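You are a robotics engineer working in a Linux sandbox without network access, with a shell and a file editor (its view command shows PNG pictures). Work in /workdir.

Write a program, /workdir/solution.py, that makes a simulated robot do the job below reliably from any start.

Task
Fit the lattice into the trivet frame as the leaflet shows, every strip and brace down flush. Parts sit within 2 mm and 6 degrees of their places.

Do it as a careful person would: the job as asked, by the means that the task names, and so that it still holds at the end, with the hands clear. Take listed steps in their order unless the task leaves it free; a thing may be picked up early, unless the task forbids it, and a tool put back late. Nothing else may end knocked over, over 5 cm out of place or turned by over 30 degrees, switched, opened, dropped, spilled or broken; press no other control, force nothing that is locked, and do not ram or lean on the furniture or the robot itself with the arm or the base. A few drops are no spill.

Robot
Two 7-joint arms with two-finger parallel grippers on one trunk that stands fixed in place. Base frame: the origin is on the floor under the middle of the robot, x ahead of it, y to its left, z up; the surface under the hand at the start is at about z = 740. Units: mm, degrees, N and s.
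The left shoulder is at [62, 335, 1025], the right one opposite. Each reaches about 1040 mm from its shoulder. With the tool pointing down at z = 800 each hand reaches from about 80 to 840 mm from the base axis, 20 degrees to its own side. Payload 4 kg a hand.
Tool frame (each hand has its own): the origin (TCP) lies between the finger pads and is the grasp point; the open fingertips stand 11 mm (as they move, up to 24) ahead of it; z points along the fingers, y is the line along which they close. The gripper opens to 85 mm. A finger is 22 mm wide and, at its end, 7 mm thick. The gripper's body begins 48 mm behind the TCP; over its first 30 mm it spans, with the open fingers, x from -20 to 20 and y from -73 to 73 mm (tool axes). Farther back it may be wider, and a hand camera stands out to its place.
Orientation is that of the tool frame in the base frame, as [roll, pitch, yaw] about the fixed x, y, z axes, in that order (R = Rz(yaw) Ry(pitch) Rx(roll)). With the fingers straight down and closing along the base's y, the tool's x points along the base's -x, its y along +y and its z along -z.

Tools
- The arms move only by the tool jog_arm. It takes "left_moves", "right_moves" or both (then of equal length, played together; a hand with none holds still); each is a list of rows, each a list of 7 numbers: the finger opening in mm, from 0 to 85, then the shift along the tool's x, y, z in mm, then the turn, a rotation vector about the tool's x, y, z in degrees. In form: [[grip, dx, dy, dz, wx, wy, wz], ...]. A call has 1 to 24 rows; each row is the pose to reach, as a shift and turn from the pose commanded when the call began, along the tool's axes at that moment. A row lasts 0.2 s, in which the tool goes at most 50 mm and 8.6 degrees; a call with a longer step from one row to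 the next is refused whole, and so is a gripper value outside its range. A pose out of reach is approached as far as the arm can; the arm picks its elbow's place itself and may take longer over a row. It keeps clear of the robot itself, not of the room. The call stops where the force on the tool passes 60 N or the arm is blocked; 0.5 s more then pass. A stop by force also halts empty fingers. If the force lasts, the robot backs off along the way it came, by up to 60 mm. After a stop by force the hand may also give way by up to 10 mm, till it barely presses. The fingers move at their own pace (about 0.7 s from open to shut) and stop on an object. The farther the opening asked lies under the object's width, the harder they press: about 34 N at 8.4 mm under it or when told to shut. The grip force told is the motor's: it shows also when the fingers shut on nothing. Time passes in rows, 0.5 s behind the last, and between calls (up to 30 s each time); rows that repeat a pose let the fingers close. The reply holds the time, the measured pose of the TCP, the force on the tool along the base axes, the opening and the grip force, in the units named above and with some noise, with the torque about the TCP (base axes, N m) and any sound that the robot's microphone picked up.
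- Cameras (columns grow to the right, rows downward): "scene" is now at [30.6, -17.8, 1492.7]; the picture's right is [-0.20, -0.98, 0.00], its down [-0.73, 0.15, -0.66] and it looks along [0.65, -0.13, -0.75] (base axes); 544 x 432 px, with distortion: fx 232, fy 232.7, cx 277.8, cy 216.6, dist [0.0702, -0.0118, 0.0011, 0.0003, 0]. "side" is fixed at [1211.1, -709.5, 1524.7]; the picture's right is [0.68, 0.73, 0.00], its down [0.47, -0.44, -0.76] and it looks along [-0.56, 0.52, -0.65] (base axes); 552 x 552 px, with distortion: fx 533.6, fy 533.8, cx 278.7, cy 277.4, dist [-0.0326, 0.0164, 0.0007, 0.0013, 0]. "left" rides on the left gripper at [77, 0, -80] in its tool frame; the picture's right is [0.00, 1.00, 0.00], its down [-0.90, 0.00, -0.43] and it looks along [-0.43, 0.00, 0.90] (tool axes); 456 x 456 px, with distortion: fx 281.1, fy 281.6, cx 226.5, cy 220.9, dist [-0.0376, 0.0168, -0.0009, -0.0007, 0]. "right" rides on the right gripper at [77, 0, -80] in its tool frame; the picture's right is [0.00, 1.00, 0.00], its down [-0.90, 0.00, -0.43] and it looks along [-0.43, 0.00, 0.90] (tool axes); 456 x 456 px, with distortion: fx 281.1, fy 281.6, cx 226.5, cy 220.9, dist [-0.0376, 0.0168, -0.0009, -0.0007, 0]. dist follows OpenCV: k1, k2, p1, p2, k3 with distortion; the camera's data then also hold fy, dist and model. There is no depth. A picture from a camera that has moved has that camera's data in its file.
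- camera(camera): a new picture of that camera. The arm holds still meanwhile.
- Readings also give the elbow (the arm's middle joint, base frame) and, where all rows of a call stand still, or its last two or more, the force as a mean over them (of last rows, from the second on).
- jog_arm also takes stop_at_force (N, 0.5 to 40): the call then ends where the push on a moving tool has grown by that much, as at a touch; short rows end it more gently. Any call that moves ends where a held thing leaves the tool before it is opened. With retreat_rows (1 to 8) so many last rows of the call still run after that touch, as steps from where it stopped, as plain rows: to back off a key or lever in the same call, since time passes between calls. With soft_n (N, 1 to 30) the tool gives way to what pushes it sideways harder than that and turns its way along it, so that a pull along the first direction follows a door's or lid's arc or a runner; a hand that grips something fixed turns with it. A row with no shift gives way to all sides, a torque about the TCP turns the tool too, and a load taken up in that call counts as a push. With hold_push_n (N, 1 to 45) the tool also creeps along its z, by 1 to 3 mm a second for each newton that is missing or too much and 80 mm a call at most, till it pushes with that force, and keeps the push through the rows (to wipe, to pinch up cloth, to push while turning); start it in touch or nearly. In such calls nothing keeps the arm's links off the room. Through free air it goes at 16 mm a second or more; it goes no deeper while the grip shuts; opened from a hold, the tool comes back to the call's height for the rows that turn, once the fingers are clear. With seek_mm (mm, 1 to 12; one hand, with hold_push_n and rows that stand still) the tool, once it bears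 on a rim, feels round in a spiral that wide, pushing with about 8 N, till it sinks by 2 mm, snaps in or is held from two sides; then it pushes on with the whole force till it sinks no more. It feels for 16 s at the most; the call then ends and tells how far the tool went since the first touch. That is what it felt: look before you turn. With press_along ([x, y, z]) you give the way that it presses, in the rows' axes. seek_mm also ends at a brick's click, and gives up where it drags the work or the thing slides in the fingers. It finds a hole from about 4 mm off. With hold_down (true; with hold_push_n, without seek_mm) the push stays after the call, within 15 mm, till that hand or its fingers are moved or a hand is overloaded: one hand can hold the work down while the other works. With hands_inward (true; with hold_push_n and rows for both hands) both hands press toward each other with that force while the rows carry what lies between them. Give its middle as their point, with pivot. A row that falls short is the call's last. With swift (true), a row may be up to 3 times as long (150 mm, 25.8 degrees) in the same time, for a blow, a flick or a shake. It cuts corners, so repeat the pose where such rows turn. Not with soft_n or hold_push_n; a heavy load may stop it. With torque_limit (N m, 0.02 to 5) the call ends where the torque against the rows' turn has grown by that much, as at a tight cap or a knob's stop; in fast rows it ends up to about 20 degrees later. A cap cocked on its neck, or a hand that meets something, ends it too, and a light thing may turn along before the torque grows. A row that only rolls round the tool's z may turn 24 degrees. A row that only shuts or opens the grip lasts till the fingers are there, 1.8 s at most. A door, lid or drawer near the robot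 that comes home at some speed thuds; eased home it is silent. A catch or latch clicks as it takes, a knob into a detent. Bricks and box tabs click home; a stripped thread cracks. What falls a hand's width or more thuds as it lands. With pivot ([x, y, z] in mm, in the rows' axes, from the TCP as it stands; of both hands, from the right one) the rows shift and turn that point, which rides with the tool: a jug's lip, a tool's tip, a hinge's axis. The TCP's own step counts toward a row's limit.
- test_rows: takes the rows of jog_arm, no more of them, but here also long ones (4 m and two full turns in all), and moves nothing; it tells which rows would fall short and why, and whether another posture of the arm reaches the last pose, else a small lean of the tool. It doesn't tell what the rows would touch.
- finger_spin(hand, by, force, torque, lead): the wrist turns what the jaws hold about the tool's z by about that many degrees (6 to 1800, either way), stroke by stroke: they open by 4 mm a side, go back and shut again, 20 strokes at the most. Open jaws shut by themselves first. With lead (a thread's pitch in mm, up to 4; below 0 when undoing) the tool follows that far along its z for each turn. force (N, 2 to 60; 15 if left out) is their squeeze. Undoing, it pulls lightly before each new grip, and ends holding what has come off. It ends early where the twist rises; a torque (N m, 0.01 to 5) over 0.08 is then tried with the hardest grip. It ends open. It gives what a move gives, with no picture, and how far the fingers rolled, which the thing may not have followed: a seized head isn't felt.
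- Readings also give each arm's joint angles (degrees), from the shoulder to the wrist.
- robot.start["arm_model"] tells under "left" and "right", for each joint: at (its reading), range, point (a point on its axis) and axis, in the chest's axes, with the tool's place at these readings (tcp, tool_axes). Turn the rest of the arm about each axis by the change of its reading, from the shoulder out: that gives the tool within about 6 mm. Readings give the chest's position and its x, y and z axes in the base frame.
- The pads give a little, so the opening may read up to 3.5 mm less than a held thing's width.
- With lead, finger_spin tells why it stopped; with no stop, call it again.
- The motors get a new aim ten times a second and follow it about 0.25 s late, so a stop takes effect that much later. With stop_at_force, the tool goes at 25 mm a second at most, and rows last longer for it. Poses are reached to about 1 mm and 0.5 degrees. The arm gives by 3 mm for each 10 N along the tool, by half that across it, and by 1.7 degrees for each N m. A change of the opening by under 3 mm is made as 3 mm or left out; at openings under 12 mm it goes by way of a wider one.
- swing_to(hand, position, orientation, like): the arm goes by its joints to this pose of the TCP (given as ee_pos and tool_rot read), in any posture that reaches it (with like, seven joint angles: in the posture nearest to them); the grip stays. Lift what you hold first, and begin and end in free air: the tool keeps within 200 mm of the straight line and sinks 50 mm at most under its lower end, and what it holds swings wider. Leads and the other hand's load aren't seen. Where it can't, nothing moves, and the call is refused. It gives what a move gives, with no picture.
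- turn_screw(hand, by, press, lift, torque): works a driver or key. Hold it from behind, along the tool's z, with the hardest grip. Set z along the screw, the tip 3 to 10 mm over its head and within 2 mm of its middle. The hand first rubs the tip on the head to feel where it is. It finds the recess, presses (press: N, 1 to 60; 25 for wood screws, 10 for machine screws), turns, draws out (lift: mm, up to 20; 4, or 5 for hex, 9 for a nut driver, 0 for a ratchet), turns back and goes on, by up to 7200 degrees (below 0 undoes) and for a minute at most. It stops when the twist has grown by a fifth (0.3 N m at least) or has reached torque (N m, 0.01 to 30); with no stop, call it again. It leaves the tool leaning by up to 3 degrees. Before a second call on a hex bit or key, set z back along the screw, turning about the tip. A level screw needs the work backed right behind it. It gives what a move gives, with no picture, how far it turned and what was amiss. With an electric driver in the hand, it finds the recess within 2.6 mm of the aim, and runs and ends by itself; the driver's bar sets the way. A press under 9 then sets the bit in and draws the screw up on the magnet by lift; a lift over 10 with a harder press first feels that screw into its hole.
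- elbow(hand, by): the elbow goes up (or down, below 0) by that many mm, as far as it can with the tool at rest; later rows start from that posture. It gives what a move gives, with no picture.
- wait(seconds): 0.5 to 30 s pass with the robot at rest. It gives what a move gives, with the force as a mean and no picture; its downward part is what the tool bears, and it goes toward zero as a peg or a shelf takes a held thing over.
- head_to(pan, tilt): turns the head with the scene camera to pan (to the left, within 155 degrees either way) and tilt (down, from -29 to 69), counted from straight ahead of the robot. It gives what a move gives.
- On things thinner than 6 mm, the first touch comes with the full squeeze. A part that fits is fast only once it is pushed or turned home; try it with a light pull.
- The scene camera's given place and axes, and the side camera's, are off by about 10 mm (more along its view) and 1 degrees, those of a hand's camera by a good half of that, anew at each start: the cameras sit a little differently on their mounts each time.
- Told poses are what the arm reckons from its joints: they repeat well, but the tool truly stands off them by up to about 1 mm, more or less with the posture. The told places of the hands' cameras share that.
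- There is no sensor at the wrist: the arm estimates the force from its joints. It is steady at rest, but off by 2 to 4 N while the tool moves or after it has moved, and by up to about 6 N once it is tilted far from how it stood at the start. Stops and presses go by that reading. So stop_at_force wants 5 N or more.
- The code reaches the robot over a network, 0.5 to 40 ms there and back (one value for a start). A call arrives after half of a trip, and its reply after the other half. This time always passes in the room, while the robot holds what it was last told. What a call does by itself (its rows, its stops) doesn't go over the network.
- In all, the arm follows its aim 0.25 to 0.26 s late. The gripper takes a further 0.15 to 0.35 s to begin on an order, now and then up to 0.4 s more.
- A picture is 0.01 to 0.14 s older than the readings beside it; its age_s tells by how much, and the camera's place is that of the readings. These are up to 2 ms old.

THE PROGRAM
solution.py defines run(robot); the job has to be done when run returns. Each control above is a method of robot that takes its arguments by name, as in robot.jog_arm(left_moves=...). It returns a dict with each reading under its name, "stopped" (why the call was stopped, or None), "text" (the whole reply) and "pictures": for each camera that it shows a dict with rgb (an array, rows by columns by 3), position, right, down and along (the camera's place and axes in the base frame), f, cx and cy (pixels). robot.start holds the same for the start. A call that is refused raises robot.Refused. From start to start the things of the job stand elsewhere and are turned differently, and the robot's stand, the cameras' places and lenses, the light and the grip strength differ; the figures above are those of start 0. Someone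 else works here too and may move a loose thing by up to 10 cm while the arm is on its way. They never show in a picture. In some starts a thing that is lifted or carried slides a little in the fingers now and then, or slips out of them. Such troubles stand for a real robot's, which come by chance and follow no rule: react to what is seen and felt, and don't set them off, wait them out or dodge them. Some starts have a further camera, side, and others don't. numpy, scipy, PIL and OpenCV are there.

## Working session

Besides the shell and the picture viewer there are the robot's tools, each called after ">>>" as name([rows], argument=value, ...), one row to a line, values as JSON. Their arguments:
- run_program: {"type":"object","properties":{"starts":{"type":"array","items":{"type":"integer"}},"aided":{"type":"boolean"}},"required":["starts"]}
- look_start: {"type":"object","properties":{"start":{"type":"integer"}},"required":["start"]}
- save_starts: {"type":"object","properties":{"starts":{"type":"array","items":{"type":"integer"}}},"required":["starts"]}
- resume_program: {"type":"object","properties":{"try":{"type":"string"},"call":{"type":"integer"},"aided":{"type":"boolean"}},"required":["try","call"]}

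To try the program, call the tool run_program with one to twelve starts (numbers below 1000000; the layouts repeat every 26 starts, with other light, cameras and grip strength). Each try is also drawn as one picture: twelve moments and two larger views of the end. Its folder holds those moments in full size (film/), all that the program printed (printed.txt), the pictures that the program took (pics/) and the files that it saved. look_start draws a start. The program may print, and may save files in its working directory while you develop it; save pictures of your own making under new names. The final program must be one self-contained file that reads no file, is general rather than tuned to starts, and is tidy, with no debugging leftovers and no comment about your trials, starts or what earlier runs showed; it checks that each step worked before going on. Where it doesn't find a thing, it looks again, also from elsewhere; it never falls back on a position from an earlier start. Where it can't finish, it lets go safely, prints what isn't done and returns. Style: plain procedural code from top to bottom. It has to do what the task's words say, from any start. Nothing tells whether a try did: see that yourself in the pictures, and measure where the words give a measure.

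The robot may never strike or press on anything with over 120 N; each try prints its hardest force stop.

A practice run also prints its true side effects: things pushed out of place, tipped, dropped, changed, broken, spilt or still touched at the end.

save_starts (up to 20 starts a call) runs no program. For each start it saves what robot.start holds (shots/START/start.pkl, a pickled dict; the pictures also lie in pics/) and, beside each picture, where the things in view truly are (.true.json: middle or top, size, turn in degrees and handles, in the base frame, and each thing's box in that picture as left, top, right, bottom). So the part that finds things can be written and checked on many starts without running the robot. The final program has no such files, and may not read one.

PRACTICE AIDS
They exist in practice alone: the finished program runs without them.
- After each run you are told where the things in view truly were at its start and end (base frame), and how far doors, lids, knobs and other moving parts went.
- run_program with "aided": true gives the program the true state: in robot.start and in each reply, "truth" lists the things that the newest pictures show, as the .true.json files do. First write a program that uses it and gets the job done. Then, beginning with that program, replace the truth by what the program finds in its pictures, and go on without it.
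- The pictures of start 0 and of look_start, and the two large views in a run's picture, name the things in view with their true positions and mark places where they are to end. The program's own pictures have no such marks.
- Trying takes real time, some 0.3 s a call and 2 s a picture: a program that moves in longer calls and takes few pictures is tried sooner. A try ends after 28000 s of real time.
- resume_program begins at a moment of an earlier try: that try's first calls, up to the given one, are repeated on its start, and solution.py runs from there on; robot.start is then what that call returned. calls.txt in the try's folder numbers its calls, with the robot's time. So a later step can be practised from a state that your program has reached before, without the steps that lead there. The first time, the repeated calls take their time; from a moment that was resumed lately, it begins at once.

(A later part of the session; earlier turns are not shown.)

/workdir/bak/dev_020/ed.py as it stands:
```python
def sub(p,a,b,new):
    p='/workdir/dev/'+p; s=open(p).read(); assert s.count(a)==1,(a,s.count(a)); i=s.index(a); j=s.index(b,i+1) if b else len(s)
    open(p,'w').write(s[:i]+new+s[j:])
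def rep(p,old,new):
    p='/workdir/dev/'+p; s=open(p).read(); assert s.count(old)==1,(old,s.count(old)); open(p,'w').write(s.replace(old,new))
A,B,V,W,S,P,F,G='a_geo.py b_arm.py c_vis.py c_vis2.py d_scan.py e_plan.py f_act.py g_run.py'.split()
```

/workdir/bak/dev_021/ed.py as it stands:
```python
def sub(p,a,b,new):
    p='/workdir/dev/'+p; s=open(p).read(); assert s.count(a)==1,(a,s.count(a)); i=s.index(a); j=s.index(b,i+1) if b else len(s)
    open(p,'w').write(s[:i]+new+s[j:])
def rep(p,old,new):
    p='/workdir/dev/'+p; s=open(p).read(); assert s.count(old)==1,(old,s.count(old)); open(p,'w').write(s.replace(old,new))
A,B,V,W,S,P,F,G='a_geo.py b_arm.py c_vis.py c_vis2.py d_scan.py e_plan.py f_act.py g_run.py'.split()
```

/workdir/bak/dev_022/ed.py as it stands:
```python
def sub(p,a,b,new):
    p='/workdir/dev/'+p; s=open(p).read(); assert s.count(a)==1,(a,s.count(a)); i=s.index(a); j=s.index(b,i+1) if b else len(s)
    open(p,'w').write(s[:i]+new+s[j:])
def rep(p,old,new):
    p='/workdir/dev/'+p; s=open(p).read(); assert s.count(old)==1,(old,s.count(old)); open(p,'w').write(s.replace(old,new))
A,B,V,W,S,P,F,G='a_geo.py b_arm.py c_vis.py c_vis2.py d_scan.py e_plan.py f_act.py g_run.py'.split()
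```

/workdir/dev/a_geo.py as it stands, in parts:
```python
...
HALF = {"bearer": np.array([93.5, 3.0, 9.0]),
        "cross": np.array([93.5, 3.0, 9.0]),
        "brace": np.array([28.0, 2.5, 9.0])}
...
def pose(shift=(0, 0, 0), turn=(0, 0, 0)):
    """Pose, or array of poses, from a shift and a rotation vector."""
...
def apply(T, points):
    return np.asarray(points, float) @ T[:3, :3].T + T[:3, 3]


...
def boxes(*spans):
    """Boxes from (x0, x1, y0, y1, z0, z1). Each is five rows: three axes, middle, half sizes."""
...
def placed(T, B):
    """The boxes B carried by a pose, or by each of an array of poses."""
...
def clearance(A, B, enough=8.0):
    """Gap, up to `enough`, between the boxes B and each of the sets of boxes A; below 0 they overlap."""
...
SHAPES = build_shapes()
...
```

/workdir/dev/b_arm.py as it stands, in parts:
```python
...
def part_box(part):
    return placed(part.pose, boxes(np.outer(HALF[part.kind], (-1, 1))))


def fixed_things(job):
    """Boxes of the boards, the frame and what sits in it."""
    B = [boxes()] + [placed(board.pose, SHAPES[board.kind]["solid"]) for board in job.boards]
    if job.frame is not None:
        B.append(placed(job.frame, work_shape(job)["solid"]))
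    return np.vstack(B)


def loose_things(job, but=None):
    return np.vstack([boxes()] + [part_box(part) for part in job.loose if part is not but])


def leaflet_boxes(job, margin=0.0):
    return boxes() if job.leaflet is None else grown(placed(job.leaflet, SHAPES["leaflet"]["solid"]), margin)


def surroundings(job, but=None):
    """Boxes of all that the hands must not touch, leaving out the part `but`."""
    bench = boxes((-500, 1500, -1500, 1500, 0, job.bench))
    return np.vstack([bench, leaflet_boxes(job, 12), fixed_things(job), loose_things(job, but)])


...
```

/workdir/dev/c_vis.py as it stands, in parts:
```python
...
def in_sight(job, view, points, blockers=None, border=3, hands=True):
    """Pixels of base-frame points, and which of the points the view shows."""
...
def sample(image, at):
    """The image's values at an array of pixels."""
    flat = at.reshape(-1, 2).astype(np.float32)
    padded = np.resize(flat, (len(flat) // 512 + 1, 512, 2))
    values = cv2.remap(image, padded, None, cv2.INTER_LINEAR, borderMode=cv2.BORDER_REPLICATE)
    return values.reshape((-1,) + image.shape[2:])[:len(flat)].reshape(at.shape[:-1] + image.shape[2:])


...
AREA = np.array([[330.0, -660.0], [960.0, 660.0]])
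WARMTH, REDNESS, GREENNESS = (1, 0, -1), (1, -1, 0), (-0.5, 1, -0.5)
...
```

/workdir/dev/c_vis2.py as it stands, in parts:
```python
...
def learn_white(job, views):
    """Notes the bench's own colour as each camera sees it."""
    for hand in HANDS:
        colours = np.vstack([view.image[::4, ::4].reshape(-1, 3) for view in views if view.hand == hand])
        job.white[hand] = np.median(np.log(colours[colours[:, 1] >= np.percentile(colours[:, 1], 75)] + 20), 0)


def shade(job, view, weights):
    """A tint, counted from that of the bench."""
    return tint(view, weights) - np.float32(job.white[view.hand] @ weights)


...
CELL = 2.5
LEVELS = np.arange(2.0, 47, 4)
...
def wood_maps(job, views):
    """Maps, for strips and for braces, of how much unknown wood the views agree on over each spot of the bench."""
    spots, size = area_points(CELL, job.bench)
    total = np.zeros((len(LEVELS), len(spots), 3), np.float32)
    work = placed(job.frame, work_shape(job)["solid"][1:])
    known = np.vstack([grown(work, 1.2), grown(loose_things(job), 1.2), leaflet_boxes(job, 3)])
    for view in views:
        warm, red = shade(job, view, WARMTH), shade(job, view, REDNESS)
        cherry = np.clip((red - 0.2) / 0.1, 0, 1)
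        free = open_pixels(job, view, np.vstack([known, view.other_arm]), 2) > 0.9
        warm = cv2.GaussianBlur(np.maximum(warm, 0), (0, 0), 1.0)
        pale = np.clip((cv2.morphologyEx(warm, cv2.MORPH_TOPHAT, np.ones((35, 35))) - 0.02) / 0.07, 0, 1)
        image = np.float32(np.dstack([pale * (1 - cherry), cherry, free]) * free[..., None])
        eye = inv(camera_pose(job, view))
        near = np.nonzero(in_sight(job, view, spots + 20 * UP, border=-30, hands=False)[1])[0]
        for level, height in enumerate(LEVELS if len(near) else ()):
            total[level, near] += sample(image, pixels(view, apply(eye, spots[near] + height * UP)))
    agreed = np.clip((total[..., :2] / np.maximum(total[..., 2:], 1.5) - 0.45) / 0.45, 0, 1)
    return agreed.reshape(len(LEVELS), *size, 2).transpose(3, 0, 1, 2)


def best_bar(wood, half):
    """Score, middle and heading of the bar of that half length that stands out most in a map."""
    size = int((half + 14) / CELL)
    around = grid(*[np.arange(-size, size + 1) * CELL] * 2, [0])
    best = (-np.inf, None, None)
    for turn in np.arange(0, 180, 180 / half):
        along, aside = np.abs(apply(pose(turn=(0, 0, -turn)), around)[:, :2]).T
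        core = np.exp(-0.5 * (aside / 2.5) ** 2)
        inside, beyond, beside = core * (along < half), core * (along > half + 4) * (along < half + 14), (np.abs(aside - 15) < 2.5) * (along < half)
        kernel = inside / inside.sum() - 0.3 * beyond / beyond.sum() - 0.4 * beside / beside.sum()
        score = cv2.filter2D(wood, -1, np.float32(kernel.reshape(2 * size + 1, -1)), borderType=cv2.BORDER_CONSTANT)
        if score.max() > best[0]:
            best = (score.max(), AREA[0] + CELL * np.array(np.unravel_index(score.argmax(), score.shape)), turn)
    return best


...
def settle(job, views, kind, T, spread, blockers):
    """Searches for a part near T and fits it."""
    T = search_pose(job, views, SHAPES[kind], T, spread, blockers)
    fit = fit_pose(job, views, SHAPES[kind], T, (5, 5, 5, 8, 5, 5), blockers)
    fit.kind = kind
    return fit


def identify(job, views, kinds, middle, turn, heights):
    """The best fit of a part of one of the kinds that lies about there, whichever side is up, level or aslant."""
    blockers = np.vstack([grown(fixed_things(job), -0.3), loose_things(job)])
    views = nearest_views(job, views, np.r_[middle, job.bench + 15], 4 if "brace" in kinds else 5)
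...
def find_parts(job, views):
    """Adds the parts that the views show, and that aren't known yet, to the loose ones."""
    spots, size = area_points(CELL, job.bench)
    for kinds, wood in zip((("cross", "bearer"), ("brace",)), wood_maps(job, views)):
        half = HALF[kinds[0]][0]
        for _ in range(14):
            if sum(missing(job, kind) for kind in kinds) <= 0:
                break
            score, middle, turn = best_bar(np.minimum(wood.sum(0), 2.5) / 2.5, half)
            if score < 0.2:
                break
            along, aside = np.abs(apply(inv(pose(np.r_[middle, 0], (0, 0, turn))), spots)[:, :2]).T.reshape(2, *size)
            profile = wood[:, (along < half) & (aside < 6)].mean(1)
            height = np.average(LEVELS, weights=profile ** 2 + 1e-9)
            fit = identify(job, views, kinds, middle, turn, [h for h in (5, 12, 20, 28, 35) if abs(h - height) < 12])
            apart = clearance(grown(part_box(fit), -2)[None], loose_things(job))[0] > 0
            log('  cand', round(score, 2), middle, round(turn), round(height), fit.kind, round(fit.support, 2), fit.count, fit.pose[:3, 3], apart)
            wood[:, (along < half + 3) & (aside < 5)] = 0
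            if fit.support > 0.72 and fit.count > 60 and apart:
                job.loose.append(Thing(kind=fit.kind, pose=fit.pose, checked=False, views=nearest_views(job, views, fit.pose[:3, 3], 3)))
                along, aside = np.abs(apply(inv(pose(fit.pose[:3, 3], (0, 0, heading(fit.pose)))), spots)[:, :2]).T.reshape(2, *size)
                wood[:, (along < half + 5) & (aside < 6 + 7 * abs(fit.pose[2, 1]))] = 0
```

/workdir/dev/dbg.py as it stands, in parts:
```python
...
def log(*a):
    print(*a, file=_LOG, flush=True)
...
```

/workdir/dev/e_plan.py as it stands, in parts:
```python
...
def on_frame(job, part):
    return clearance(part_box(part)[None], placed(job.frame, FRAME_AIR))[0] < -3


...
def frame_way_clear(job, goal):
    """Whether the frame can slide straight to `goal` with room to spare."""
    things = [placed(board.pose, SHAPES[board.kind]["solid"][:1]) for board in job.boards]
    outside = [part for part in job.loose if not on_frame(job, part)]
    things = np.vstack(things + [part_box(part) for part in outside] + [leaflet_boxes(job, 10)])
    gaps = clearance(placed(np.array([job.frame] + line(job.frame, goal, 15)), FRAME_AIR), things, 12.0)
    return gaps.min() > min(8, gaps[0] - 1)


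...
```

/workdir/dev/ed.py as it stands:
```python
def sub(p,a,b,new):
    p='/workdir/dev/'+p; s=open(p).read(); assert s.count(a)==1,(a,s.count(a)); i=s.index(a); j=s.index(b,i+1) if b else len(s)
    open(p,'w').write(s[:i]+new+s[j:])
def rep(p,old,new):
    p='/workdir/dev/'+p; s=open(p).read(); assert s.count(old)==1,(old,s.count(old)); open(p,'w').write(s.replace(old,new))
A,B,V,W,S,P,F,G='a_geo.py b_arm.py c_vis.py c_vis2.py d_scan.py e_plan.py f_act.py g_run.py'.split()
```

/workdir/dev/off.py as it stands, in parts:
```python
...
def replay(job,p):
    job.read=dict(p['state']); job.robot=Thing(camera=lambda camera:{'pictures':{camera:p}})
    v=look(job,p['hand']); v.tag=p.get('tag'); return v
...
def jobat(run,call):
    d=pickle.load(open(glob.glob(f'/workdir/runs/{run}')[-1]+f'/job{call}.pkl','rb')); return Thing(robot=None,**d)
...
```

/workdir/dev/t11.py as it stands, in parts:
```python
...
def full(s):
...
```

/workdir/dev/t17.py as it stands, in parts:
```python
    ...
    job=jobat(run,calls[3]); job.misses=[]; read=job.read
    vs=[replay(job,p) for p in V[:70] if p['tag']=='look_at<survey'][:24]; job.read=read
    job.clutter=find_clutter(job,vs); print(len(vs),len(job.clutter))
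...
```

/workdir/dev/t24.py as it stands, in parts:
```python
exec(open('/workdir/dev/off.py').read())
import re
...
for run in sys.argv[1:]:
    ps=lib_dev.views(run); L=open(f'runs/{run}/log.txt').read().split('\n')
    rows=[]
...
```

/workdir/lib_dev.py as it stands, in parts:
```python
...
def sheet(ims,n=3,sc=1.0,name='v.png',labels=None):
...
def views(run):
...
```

```bash
cd /workdir && python3 - <<'E'
import glob,re
import numpy as np
for f in sorted(glob.glob('runs/0[12][0-9]_*/log.txt')):
    if f<'runs/017': continue
    L=open(f).read().split('\n'); head=''
    for i,l in enumerate(L):
        if l[:4] in('INSE','HAND'): head=l[:28]
        m=re.match(r'  held (\[.*?\]) (\S+) (\d+) \[(.*?)\](.*)',l)
        if m:
            o=np.array(m[4].split(),float)
            if np.linalg.norm(o[:3])>3 or np.linalg.norm(o[3:])>3.5:
                nxt=next((x for x in L[i+1:i+8] if x.startswith(('  seated','TROUBLE','  closed'))),'')
                print(f[5:16],head[:20],m[1],m[2],m[3],o.round(1).tolist(),m[5],'|',nxt[:50])
E
```

```text
018_start21 INSERT cross right [ [94] 0.78 144 [-1.6, 0.3, -3.8, -0.2, 5.4, 0.3]  |   seated 0.3000000000000682 (array([-0.16, -0.02, 
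018_start21 INSERT brace right [ [112, 113] 0.69 43 [-7.1, -0.5, -0.6, 0.0, 20.6, 0.2]  | TROUBLE the brace did not go in
018_start21 INSERT brace right [ [114, 115] 0.8 169 [6.3, 0.6, 2.8, -0.0, -21.2, -0.1]  | TROUBLE the brace did not go in
018_start21 INSERT brace right [ [137] 0.69 89 [2.1, 0.2, -0.1, -0.1, -18.4, 0.1]  |   seated -0.20000000000004547 (array([-0.34,  0.08
019_start0/ HAND OVER left [622. [219] 0.91 117 [0.1, 0.7, 0.2, -3.9, -0.0, 0.1]  first 0.79 117 | TROUBLE a part slipped out of the left hand
019_start0/ HAND OVER left [677. [230] 0.89 121 [-0.1, -0.2, -0.9, 4.0, 0.4, -0.6]  |   closed 5.2 5.0 F=[3.2, 2.7, 1.9] w=5.2 ff=31.2
019_start1/ INSERT cross right [ [81, 82] 0.97 250 [-0.2, -0.0, -3.3, 0.2, 3.3, -0.0]  |   seated 0.4 0.95 [0.09 0.13]
019_start1/ HAND OVER left [621. [276] 0.98 117 [-0.2, 3.6, -0.4, -1.0, -0.7, -0.6]  |   closed 5.3 5.0 F=[0.4, -1.8, 2.5] w=5.3 ff=18.9
019_start3/ INSERT bearer right  [69] 0.94 135 [0.2, -0.2, -3.9, 0.0, -0.4, -0.1]  |   seated 0.8 0.96 [ 0.12 -0.08]
021_start14 INSERT brace left [6 [329, 330] 0.81 136 [-1.4, -0.0, 1.0, 0.0, -6.1, -0.4]  first 0.67 151 |   seated [331, 332] 11.5 11.1 0.9 [0.13 0.48]
021_start17 INSERT brace right [ [149, 150] 0.73 66 [1.8, 0.0, -3.2, -0.1, -20.8, -0.2]  first 0.48 81 | TROUBLE the brace has slid too far in the fingers 
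021_start17 HAND OVER right [575 [152] 0.84 71 [-2.7, 0.0, 1.9, 0.1, 19.4, 0.1]  first 0.64 79 |   closed 4.8 5.0 F=[0.6, 2.3, -2.5] w=4.8 ff=24.4
021_start17 HAND OVER right [637 [214] 0.84 122 [8.9, 1.4, -5.2, -0.1, 9.9, -0.1]  first 0.67 122 |   closed 0.0 5.0 F=[0.2, 2.4, -2.2] w=0.0 ff=19.9
021_start17 HAND OVER right [573 [216] 0.76 122 [-8.5, -0.6, -19.8, -0.3, 35.0, -0.6]  first 0.57 62 |   closed 0.0 5.0 F=[0.2, 2.4, -2.2] w=0.0 ff=19.9
021_start17 HAND OVER right [ 55 [226] 0.79 66 [1.6, 0.8, 29.8, 0.7, -39.9, -0.0]  first 0.19 111 | 
021_start17 HAND OVER right [ 65 [228] 0.79 122 [-16.9, -1.3, -21.0, -0.7, 34.9, -0.6]  first 0.42 62 | 
021_start18 HAND OVER left [ 695 [125] 0.89 76 [-0.3, -1.4, 0.2, -0.0, 0.1, 3.7]  |   closed 5.3 5.0 F=[1.6, -1.4, -2.4] w=5.3 ff=18.6
021_start18 HAND OVER left [537. [145] 0.64 108 [-3.3, 2.0, 0.3, -0.0, 0.2, 3.7]  |   closed 5.3 5.0 F=[0.6, -2.0, 1.3] w=5.3 ff=18.2
021_start25 INSERT cross right [ [147, 148] 0.84 312 [-0.8, 0.4, -2.7, 0.6, -3.6, -0.0]  |   seated [151, 152] 0.0 0.7 0.94 [ 0.11 -0.08]
021_start25 HAND OVER left [540. [276] 0.7 108 [-2.7, 2.3, -0.4, -0.0, -0.1, 2.3]  |   closed 4.8 5.0 F=[0.7, 2.6, -1.8] w=4.8 ff=40.2
021_start6/ INSERT brace left [6 [280] 0.91 88 [-1.9, -0.0, -3.7, 0.1, -0.5, 0.1]  first 0.76 76 |   seated [281, 282] 8.0 8.6 0.95 [0.24 0.38]
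022_start10 HAND OVER right [613 [147] 0.84 49 [2.9, 0.1, 2.0, 0.1, 1.7, 0.2]  first 0.6 31 |   closed 5.3 5.0 F=[0.1, -1.2, -0.1] w=5.3 ff=36.8
022_start10 INSERT brace left [6 [149] 0.76 91 [2.9, 0.3, 1.2, 0.0, -19.1, -0.1]  first 0.67 36 | TROUBLE the brace has slid too far in the fingers 
022_start15 INSERT bearer right  [65, 66] 0.9 376 [-0.1, 0.0, -3.4, -0.7, 0.3, -0.0]  |   seated [69, 70] 0.0 -0.2 0.99 [0.34 0.11]
022_start15 HAND OVER left [637. [163] 0.98 96 [-5.4, -4.3, 0.3, 0.0, -0.1, -1.6]  first 0.78 78 | 
022_start15 HAND OVER left [637. [164] 0.86 57 [-0.7, 3.5, 0.3, -0.0, 0.0, -0.1]  |   closed 5.3 5.0 F=[0.3, 1.1, -1.3] w=5.3 ff=33.3
022_start15 HAND OVER left [ 633 [165] 0.92 86 [5.8, 0.4, -0.3, -0.0, -0.2, 1.4]  first 0.69 83 |   closed 5.3 5.0 F=[0.3, 1.1, -1.3] w=5.3 ff=33.3
022_start24 INSERT brace left [6 [157] 0.81 49 [-5.6, -0.4, 2.3, -0.1, -9.3, 0.3]  first 0.59 87 | TROUBLE the brace has slid too far in the fingers 
022_start24 INSERT brace left [6 [166] 0.74 86 [-1.9, -0.1, -5.2, 0.1, 9.4, 0.2]  first 0.59 84 |   seated [167, 168] 0.0 0.7 0.88 [ 2.56 12.41]
022_start24 HAND OVER right [ 59 [259] 0.9 68 [2.4, -2.3, -0.1, -0.1, -1.2, 0.2]  |   closed 4.8 5.0 F=[1.2, 1.7, -2.0] w=4.8 ff=27.9
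022_start25 INSERT cross right [ [101, 102] 0.87 333 [-0.4, 0.2, -3.4, 0.6, 4.1, -0.2]  |   seated [105, 106] 0.0 0.4 0.96 [0.22 0.16]
```

```bash
cd /workdir && export OMP_NUM_THREADS=1 && python3 - <<'E'
exec(open('dev/ed.py').read())
rep(B,'''def loose_things(job, but=None):''','''def flat_things(job):
    """Boxes of the bench and of the boards without their rails."""
    plates = [placed(board.pose, SHAPES[board.kind]["solid"][:1]) for board in job.boards]
    return np.vstack([boxes((-500, 1500, -1500, 1500, 0, job.bench))] + plates)


def loose_things(job, but=None):''')
rep(B,'''    bench = boxes((-500, 1500, -1500, 1500, 0, job.bench))
    return np.vstack([bench, leaflet_boxes(job, 12), fixed_things(job), loose_things(job, but)])''',
'''    return np.vstack([flat_things(job)[:1], leaflet_boxes(job, 12), fixed_things(job), loose_things(job, but)])''')
rep(P,'''    things = [placed(board.pose, SHAPES[board.kind]["solid"][:1]) for board in job.boards]
    outside = [part for part in job.loose if not on_frame(job, part)]
    things = np.vstack(things + [part_box(part) for part in outside] + [leaflet_boxes(job, 10)])''',
'''    outside = [part_box(part) for part in job.loose if not on_frame(job, part)]
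    things = np.vstack([flat_things(job)[1:], leaflet_boxes(job, 10)] + outside)''')
rep(W,'''    """Searches for a part near T and fits it."""''','''    """Searches for a part near T and fits it. A fit that cuts into the bench or a board has no support."""''')
rep(W,'''    fit.kind = kind
    return fit


def identify''','''    fit.kind = kind
    if clearance(part_box(fit)[None], flat_things(job))[0] < -3:
        fit.support = 0.0
    return fit


def identify''')
E
cat > dev/t25.py <<'E'
exec(open('/workdir/dev/off.py').read())
ps=lib_dev.views('022_start25')
job=jobat('022_start25',1001)
vs=[replay(job,ps[n]) for n in (234,235,236,237)]
W=wood_maps(job,vs)[1]
c=((np.array([817,220])-AREA[0])/CELL).astype(int)
ims=[np.uint8(255*W[l,c[0]-20:c[0]+20,c[1]-25:c[1]+25])[::-1,::-1] for l in range(12)]
sheet(ims,6,4,labels=list(LEVELS))
for k in range(4):
    j=jobat('022_start25',1001); j.random=np.random.default_rng(k); j.read=job.read
    find_parts(j,vs)
E
python3 dev/t25.py
```

```text
  cand 0.39 [817.5 222.5] 84 12 brace 0.98 153 [826.51 214.02 742.26] True
  cand 0.39 [817.5 222.5] 84 12 brace 0.76 135 [824.97 215.01 748.95] True
  cand 0.39 [817.5 222.5] 84 12 brace 0.8 125 [825.01 215.   748.91] True
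  cand 0.39 [817.5 222.5] 84 12 brace 0.72 163 [824.42 219.02 753.59] True
```

View /workdir/v.png

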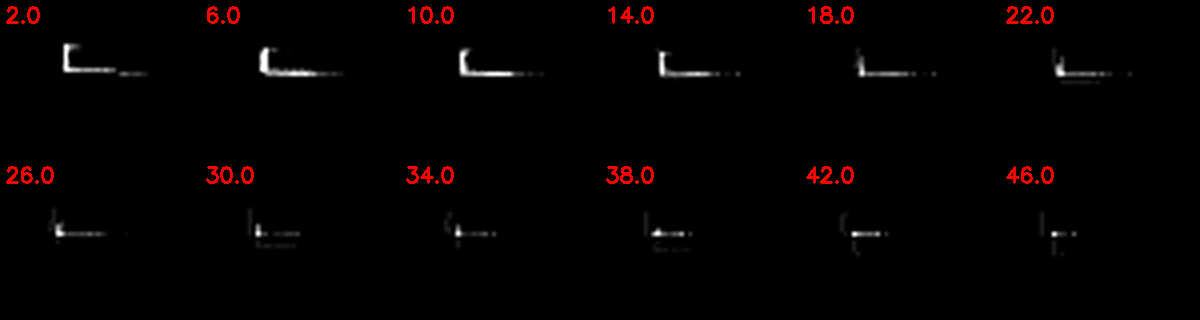

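```bash
cd /workdir && export OMP_NUM_THREADS=1 && cat > dev/t26.py <<'E'
exec(open('/workdir/dev/off.py').read())
import re
for run in sys.argv[1:]:
    ps=lib_dev.views(run); L=open(f'runs/{run}/log.txt').read().split('\n')
    i=next(i for i,l in enumerate(L) if l.startswith(('PICK','DRAG')))
    call=int([l for l in L[:i] if l.startswith('-- call')][-1].split()[2])
    job=jobat(run,call)
    vs=[replay(job,p) for p in ps[:70] if p['tag'].startswith('look_at<survey')][:24]
    out={'brace':[], 'strip':[]}
    for part in job.loose:
        ax=np.abs(part.pose[2,:3]).argmax(); h=HALF[part.kind]
        pts=np.outer((-.75,-.25,.25,.75),h*(1,0,0)); pts[:,ax]=h[ax]*np.sign(part.pose[2,ax])
        P=apply(part.pose,pts)
        for v in vs:
            at,sh=in_sight(job,v,P,loose_things(job,part))
            if sh.any():
                out['brace' if part.kind=='brace' else 'strip']+=list(np.c_[sample(v.image,at)[:,0],sample(shade(job,v,REDNESS),at),sample(shade(job,v,WARMTH),at),np.full(4,ax)][sh])
    s=run
    for k,o in out.items():
        o=np.array(o); sat=o[:,0]>243
        s+=f' | {k} n{len(o)} sat{sat.sum()} red{np.percentile(o[~sat,1],[5,50,95]).round(2)}'
        if sat.sum()>2: s+=f' SAT red{np.percentile(o[sat,1],[5,50,95]).round(2)} warm{np.percentile(o[sat,2],[5,50,95]).round(2)}'
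    print(s)
E
python3 dev/t26.py $(ls runs | grep -E "^02[12]_")
```

```text
Traceback (most recent call last):
  File "/workdir/dev/t26.py", line 17, in <module>
    out['brace' if part.kind=='brace' else 'strip']+=list(np.c_[sample(v.image,at)[:,0],sample(shade(job,v,REDNESS),at),sample(shade(job,v,WARMTH),at),np.full(4,ax)][sh])
                                                                                               ~~~~~^^^^^^^^^^^^^^^
  File "/workdir/dev/c_vis2.py", line 28, in shade
    return tint(view, weights) - np.float32(job.white[view.hand] @ weights)
                                            ~~~~~~~~~~~~~~~~~~~~~^~~~~~~~~
ValueError: matmul: Input operand 1 has a mismatch in its core dimension 0, with gufunc signature (n?,k),(k,m?)->(n?,m?) (size 3 is different from 2)
```

```bash
cd /workdir && export OMP_NUM_THREADS=1 && sed -i "s/    out={'brace':\[\], 'strip':\[\]}/    learn_white(job,vs); out={'brace':[], 'strip':[]}/" dev/t26.py && python3 dev/t26.py $(ls runs | grep -E "^02[12]_")
```

```text
021_start11 | brace n231 sat47 red[0.3  0.34 0.38] SAT red[0.26 0.32 0.35] warm[0.49 0.56 0.59] | strip n182 sat95 red[0.06 0.1  0.12] SAT red[0.02 0.07 0.11] warm[0.12 0.19 0.25]
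021_start14 | brace n182 sat143 red[0.32 0.42 0.46] SAT red[0.18 0.3  0.43] warm[0.45 0.6  0.75] | strip n148 sat11 red[0.01 0.06 0.12] SAT red[0.02 0.06 0.07] warm[0.1  0.17 0.2 ]
021_start17 | brace n204 sat14 red[0.28 0.33 0.37] SAT red[0.28 0.31 0.34] warm[0.49 0.54 0.58] | strip n159 sat90 red[0.07 0.1  0.12] SAT red[-0.01  0.07  0.1 ] warm[0.08 0.2  0.24]
021_start18 | brace n239 sat14 red[0.27 0.34 0.38] SAT red[0.24 0.32 0.35] warm[0.47 0.57 0.61] | strip n148 sat91 red[0.02 0.1  0.13] SAT red[-0.02  0.03  0.1 ] warm[0.05 0.16 0.25]
021_start25 | brace n160 sat154 red[0.14 0.24 0.45] SAT red[0.17 0.28 0.47] warm[0.43 0.57 0.79] | strip n166 sat163 red[0.13 0.14 0.14] SAT red[-0.    0.04  0.12] warm[0.07 0.17 0.28]
021_start6 | brace n228 sat19 red[0.31 0.36 0.39] SAT red[0.31 0.33 0.35] warm[0.55 0.56 0.61] | strip n146 sat120 red[0.08 0.13 0.14] SAT red[-0.03  0.06  0.11] warm[0.03 0.18 0.25]
021_start7 | brace n254 sat77 red[0.26 0.33 0.38] SAT red[0.22 0.29 0.34] warm[0.4  0.51 0.63] | strip n133 sat11 red[0.05 0.08 0.12] SAT red[0.03 0.05 0.07] warm[0.12 0.17 0.19]
021_start9 | brace n229 sat6 red[0.25 0.33 0.39] SAT red[0.24 0.36 0.36] warm[0.45 0.63 0.64] | strip n130 sat68 red[0.02 0.08 0.14] SAT red[-0.01  0.04  0.09] warm[0.07 0.16 0.23]
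022_start10 | brace n195 sat14 red[0.28 0.35 0.4 ] SAT red[0.27 0.28 0.37] warm[0.47 0.49 0.64] | strip n175 sat40 red[0.05 0.09 0.11] SAT red[0.03 0.07 0.09] warm[0.12 0.18 0.23]
022_start12 | brace n193 sat32 red[0.28 0.33 0.38] SAT red[0.25 0.31 0.35] warm[0.42 0.53 0.62] | strip n171 sat75 red[-0.    0.05  0.1 ] SAT red[-0.03  0.03  0.08] warm[0.05 0.15 0.23]
022_start14 | brace n181 sat143 red[0.28 0.42 0.45] SAT red[0.2  0.34 0.43] warm[0.47 0.6  0.71] | strip n141 sat22 red[0.01 0.07 0.12] SAT red[0.   0.04 0.06] warm[0.07 0.14 0.18]
022_start15 | brace n256 sat161 red[0.18 0.36 0.41] SAT red[0.14 0.28 0.38] warm[0.4  0.58 0.71] | strip n127 sat65 red[0.02 0.08 0.13] SAT red[-0.    0.04  0.1 ] warm[0.06 0.16 0.24]
022_start2 | brace n201 sat0 red[0.32 0.34 0.37] | strip n185 sat49 red[0.04 0.08 0.11] SAT red[0.02 0.06 0.1 ] warm[0.1  0.17 0.25]
022_start20 | brace n203 sat142 red[0.34 0.38 0.42] SAT red[0.23 0.32 0.37] warm[0.44 0.55 0.62] | strip n151 sat71 red[0.02 0.08 0.13] SAT red[-0.03  0.02  0.09] warm[0.02 0.12 0.22]
022_start24 | brace n238 sat27 red[0.25 0.33 0.39] SAT red[0.27 0.3  0.33] warm[0.48 0.52 0.56] | strip n176 sat21 red[0.01 0.07 0.1 ] SAT red[0.02 0.04 0.07] warm[0.09 0.15 0.21]
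022_start25 | brace n158 sat149 red[0.21 0.48 0.49] SAT red[0.17 0.28 0.45] warm[0.44 0.58 0.76] | strip n155 sat154 red[0.16 0.16 0.16] SAT red[-0.    0.01  0.12] warm[0.07 0.17 0.32]
```

```bash
cd /workdir && export OMP_NUM_THREADS=1 && python3 - <<'E'
exec(open('dev/ed.py').read())
rep(W,'''        cherry = np.clip((red - 0.2) / 0.1, 0, 1)
''','''        glare = view.image[..., 0] > 243
        cherry = np.clip(np.maximum(red - 0.2, glare * (warm - 0.33)) / 0.1, 0, 1)
''')
E
python3 dev/t25.py; cat > dev/t27.py <<'E'
exec(open('/workdir/dev/off.py').read())
lines=[]
def log(*a): lines.append(a)
for run in sys.argv[1:]:
    ps=lib_dev.views(run); L=open(f'runs/{run}/log.txt').read().split('\n')
    i=next(i for i,l in enumerate(L) if l.startswith(('PICK','DRAG')))
    call=int([l for l in L[:i] if l.startswith('-- call')][-1].split()[2])
    job=jobat(run,call); truth=job.loose; job.loose=[]; lines.clear()
    vs=[replay(job,p) for p in ps[:70] if p['tag'].startswith('look_at<survey')][:24]
    learn_white(job,vs); find_parts(job,vs)
    miss=[(t.kind,t.pose[:3,3].round().tolist()) for t in truth if not any(norm(p.pose[:3,3]-t.pose[:3,3])<3 for p in job.loose)]
    extra=[(p.kind,p.pose[:3,3].round().tolist()) for p in job.loose if not any(norm(p.pose[:3,3]-t.pose[:3,3])<3 for t in truth)]
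    print(run,len(truth),len(job.loose),'cands',len(lines),'min score',min(l[1] for l in lines),'miss',miss,'extra',extra,flush=True)
E
python3 dev/t27.py $(ls runs | grep -E "^02[12]_")
```

```text
  cand 0.92 [825. 220.] 96 17 brace 0.98 164 [826.44 214.07 742.37] True
  cand 0.92 [825. 220.] 96 17 brace 0.98 164 [826.44 214.07 742.37] True
  cand 0.92 [825. 220.] 96 17 brace 0.98 164 [826.44 214.07 742.38] True
  cand 0.92 [825. 220.] 96 17 brace 0.98 164 [826.44 214.07 742.37] True
021_start11 14 13 cands 20 min score 0.75 miss [('brace', [710.0, 312.0, 761.0])] extra []
021_start14 14 14 cands 18 min score 0.73 miss [] extra []
021_start17 14 14 cands 14 min score 0.7 miss [] extra []
021_start18 14 14 cands 19 min score 0.59 miss [] extra []
021_start25 14 14 cands 19 min score 0.76 miss [] extra []
021_start6 14 14 cands 15 min score 0.81 miss [('brace', [785.0, 350.0, 749.0])] extra [('brace', [358.0, -554.0, 778.0])]
021_start7 14 14 cands 14 min score 0.77 miss [] extra []
021_start9 14 14 cands 14 min score 0.7 miss [] extra []
022_start10 14 14 cands 19 min score 0.69 miss [] extra []
022_start12 14 14 cands 14 min score 0.67 miss [] extra []
022_start14 14 12 cands 20 min score 0.77 miss [('brace', [514.0, -268.0, 760.0]), ('brace', [547.0, -220.0, 760.0])] extra []
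022_start15 14 14 cands 16 min score 0.69 miss [] extra []
022_start2 14 14 cands 14 min score 0.68 miss [] extra []
022_start20 14 14 cands 20 min score 0.74 miss [] extra []
022_start24 14 14 cands 17 min score 0.69 miss [] extra []
022_start25 14 14 cands 16 min score 0.77 miss [] extra []
```

```bash
cd /workdir && export OMP_NUM_THREADS=1 && echo '    for l in lines[6:]: print("   ",*l[1:])' >> dev/t27.py && python3 dev/t27.py 022_start14 021_start11 021_start6 | cut -c1-150; grep -m22 "  cand" runs/022_start14/log.txt | tail -16
```

```text
022_start14 14 12 cands 20 min score 0.77 miss [('brace', [514.0, -268.0, 760.0]), ('brace', [547.0, -220.0, 760.0])] extra []
    0.94 [ 707.5 -180. ] 96 10 brace 0.91 482 [ 708.07 -182.11  743.13] True
    0.94 [ 467.5 -205. ] 58 10 brace 0.92 531 [ 463.99 -205.09  742.66] True
    0.89 [ 465.  -317.5] 13 15 brace 0.95 542 [ 465.83 -317.69  754.98] True
    0.85 [ 602.5 -250. ] 161 20 brace 0.96 507 [ 602.02 -248.9   760.15] True
    0.84 [ 360.  -567.5] 167 11 brace 0.55 340 [ 356.44 -569.67  744.74] True
    0.82 [ 632.5 -565. ] 167 28 brace 0.36 319 [ 635.11 -561.26  769.05] True
    0.82 [ 665. -290.] 90 21 brace 0.93 345 [ 664.91 -288.45  759.74] True
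    0.81 [ 420.  -567.5] 6 13 brace 0.47 262 [ 415.96 -565.53  752.36] True
    0.84 [ 482.5 -565. ] 0 25 brace 0.52 353 [ 488.06 -565.24  769.81] True
    0.81 [ 577.5 -335. ] 6 20 brace 0.94 421 [ 579.05 -333.79  760.28] True
    0.8 [ 542.5 -570. ] 174 9 brace 0.51 327 [ 541.57 -565.27  753.46] True
    0.77 [ 592.5 -567.5] 0 13 brace 0.46 363 [ 587.59 -566.5   751.41] True
    0.77 [ 895. -570.] 6 8 brace 0.59 149 [ 892.95 -567.24  751.39] True
    0.77 [ 837.5 -567.5] 167 13 brace 0.54 206 [ 841.43 -566.76  751.89] True
021_start11 14 13 cands 20 min score 0.75 miss [('brace', [710.0, 312.0, 761.0])] extra []
    0.89 [767.5 355. ] 0 8 brace 0.9 526 [767.12 358.02 742.17] True
    0.85 [645. 340.] 13 20 brace 0.94 446 [645.08 339.26 759.92] True
    0.84 [900.  567.5] 13 14 brace 0.59 161 [898.6  567.64 750.47] True
    0.82 [ 435.  -602.5] 26 23 brace 0.57 177 [ 431.65 -598.13  772.8 ] True
    0.82 [625. 135.] 96 20 brace 0.95 528 [624.88 136.05 759.01] True
    0.82 [357.5 570. ] 13 11 brace 0.6 187 [359.4  566.   757.84] True
    0.84 [420. 565.] 167 26 brace 0.62 172 [417.32 562.07 767.47] True
    0.81 [735.  287.5] 90 22 brace 0.98 504 [734.99 288.   759.84] True
    0.79 [480.  567.5] 13 14 brace 0.58 254 [475.92 566.55 751.57] True
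    0.85 [542.5 565. ] 167 25 brace 0.43 186 [540.06 561.42 767.26] True
    0.78 [772.5 242.5] 96 12 brace 0.97 446 [772.19 245.24 748.7 ] True
    0.78 [570.  152.5] 6 21 brace 0.95 489 [570.94 153.2  759.95] True
    0.77 [677.5 242.5] 148 21 brace 0.96 468 [678.98 241.27 760.03] True
    0.75 [ 580.  -602.5] 0 24 brace 0.55 241 [ 571.67 -602.11  775.32] True
021_start6 14 14 cands 15 min score 0.81 miss [('brace', [785.0, 350.0, 749.0])] extra [('brace', [358.0, -554.0, 778.0])]
    0.92 [680.  402.5] 167 9 brace 0.97 471 [679.78 405.31 743.2 ] True
    0.89 [780.  257.5] 103 9 brace 0.97 508 [781.43 256.74 742.31] True
    0.86 [542.5 360. ] 26 13 brace 0.91 510 [538.42 358.86 749.51] True
    0.82 [ 360.  -557.5] 6 25 brace 0.75 87 [ 357.63 -554.16  778.02] True
    0.82 [605.  287.5] 174 21 brace 0.96 504 [604.13 288.16 760.12] True
    0.82 [557.5 385. ] 6 22 brace 0.96 486 [557.48 385.1  760.48] True
    0.82 [687.5 307.5] 161 21 brace 0.95 468 [686.95 308.31 759.93] True
    0.81 [425.  612.5] 154 22 brace 0.67 158 [417.35 609.6  768.65] True
    0.81 [760.  377.5] 103 22 brace 0.94 484 [760.08 376.29 760.33] True
  cand 0.96 [495. 295.] 90 21 bearer 0.96 938 [494.92 294.95 760.02] True
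  cand 0.93 [670. 295.] 90 21 cross 0.98 802 [670.94 295.02 759.62] True
  cand 0.91 [537.5 295. ] 90 20 bearer 0.96 1078 [538.8  294.91 759.65] True
  cand 0.85 [715. 295.] 90 22 cross 0.89 1114 [714.98 294.62 759.55] True
  cand 0.96 [735.  352.5] 89 20 bearer 0.8 1123 [735.08 352.76 759.84] True
  cand 0.94 [ 707.5 -180. ] 90 10 brace 0.91 495 [ 708.12 -181.99  742.79] True
  cand 0.94 [ 467.5 -205. ] 58 10 brace 0.92 519 [ 464.09 -205.03  742.77] True
  cand 0.86 [ 465.  -317.5] 13 14 brace 0.95 542 [ 465.84 -317.69  754.98] True
  cand 0.84 [ 602.5 -250. ] 161 20 brace 0.97 465 [ 601.98 -248.91  760.15] True
  cand 0.83 [ 482.5 -562.5] 13 29 brace 0.51 314 [ 481.91 -567.84  756.76] True
  cand 0.81 [ 665. -290.] 90 21 brace 0.93 345 [ 664.93 -288.45  759.71] True
  cand 0.77 [ 580.  -332.5] 6 19 brace 0.94 421 [ 579.05 -333.79  760.28] True
  cand 0.76 [ 515. -270.] 90 21 brace 0.9 384 [ 514.47 -267.74  759.85] True
  cand 0.73 [ 547.5 -217.5] 77 21 brace 0.94 348 [ 547.01 -219.87  759.66] True
  cand 0.89 [495. 295.] 90 20 bearer 0.94 867 [494.66 294.26 760.02] True
  cand 0.94 [ 737.5 -250. ] 84 12 brace 0.86 544 [ 737.07 -249.14  741.21] True
```

```bash
cd /workdir && export OMP_NUM_THREADS=1 && cat > dev/t28.py <<'E'
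exec(open('/workdir/dev/off.py').read())
import re
ims=[]
for run,ns in (('022_start14',(9,10)),('021_start11',(10,22))):
    ps=lib_dev.views(run); L=open(f'runs/{run}/log.txt').read().split('\n')
    i=next(i for i,l in enumerate(L) if l.startswith(('PICK','DRAG')))
    call=int([l for l in L[:i] if l.startswith('-- call')][-1].split()[2])
    job=jobat(run,call)
    vs=[replay(job,p) for p in ps[:70] if p['tag'].startswith('look_at<survey')][:24]; learn_white(job,vs)
    for n in ns:
        v=vs[n]; warm,red=shade(job,v,WARMTH),shade(job,v,REDNESS); glare=v.image[...,0]>243
        ims+=[v.picture['rgb'],np.uint8(255*np.dstack([np.clip((red-.2)/.1,0,1),np.clip(glare*(warm-.33)/.1,0,1),0*red]))]
sheet(ims,4,0.7)
E
python3 dev/t28.py
```

```text
(no output)
```

View /workdir/v.png

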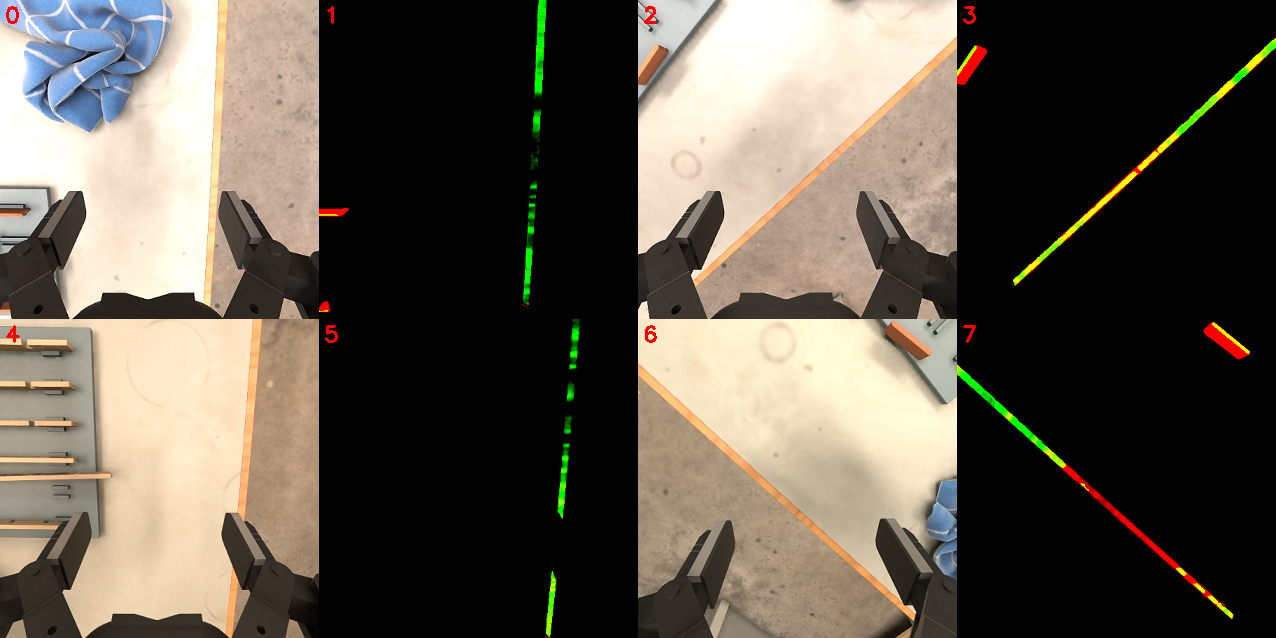

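```bash
cd /workdir && export OMP_NUM_THREADS=1 && python3 - <<'E'
exec(open('dev/ed.py').read())
rep(W,'''    return agreed.reshape(len(LEVELS), *size, 2).transpose(3, 0, 1, 2)
''','''    pale, cherry = agreed.reshape(len(LEVELS), *size, 2).transpose(3, 0, 1, 2)
    edging = np.array([cv2.dilate(cv2.blur(cv2.dilate(level, np.ones((9, 5))), (1, 141)), np.ones((21, 5))) for level in cherry])
    return pale, cherry * (edging < 0.6)
''')
rep(W,'''    """Maps, for strips and for braces, of how much unknown wood the views agree on over each spot of the bench."""''',
'''    """Maps, for strips and for braces, of how much unknown wood the views agree on over each spot of the bench.

    Long straight runs of the braces' colour are the bench's own edging, and are left out.
    """''')
rep(W,'''        for _ in range(14):''','''        for _ in range(22):''')
rep(W,'0.3 * beyond / beyond.sum()','0.45 * beyond / beyond.sum()')
E
sed -i '$d' dev/t27.py; echo '    print("     bad",[(round(float(l[1]),2),l[2].round().tolist(),round(float(l[6]),2)) for l in lines if l[6]<0.78])' >> dev/t27.py; python3 dev/t27.py $(ls runs | grep -E "^02[12]_") | cut -c1-250; grep -h "^inspect" runs/02[12]_*/log.txt | awk '{print $(NF-1)}' | sort -n | head -12 | tr '\n' ' '
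```

```text
021_start11 14 14 cands 16 min score 0.73 miss [] extra []
     bad [(0.84, [442.0, -600.0], 0.67), (0.75, [580.0, -598.0], 0.62)]
021_start14 14 14 cands 15 min score 0.73 miss [] extra []
     bad [(0.87, [768.0, -565.0], 0.59)]
021_start17 14 14 cands 14 min score 0.7 miss [] extra []
     bad [(0.7, [725.0, 265.0], 0.77)]
021_start18 14 14 cands 15 min score 0.59 miss [] extra []
     bad [(0.59, [358.0, -560.0], 0.54)]
021_start25 14 14 cands 14 min score 0.76 miss [] extra []
     bad []
021_start6 14 14 cands 15 min score 0.75 miss [] extra []
     bad [(0.8, [425.0, 612.0], 0.61)]
021_start7 14 14 cands 14 min score 0.77 miss [] extra []
     bad []
021_start9 14 14 cands 14 min score 0.7 miss [] extra []
     bad []
022_start10 14 14 cands 14 min score 0.69 miss [] extra []
     bad []
022_start12 14 14 cands 14 min score 0.67 miss [] extra []
     bad []
022_start14 14 14 cands 14 min score 0.73 miss [] extra []
     bad []
022_start15 14 14 cands 14 min score 0.69 miss [] extra []
     bad [(0.95, [710.0, -195.0], 0.75)]
022_start2 14 14 cands 14 min score 0.68 miss [] extra []
     bad []
022_start20 14 14 cands 14 min score 0.74 miss [] extra []
     bad []
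022_start24 14 14 cands 15 min score 0.69 miss [] extra []
     bad [(0.7, [408.0, 565.0], 0.67)]
022_start25 14 14 cands 14 min score 0.77 miss [] extra []
     bad []
0.08 0.13 0.37 0.39 0.42 0.68 0.73 0.74 0.75 0.75 0.76 0.77 
```

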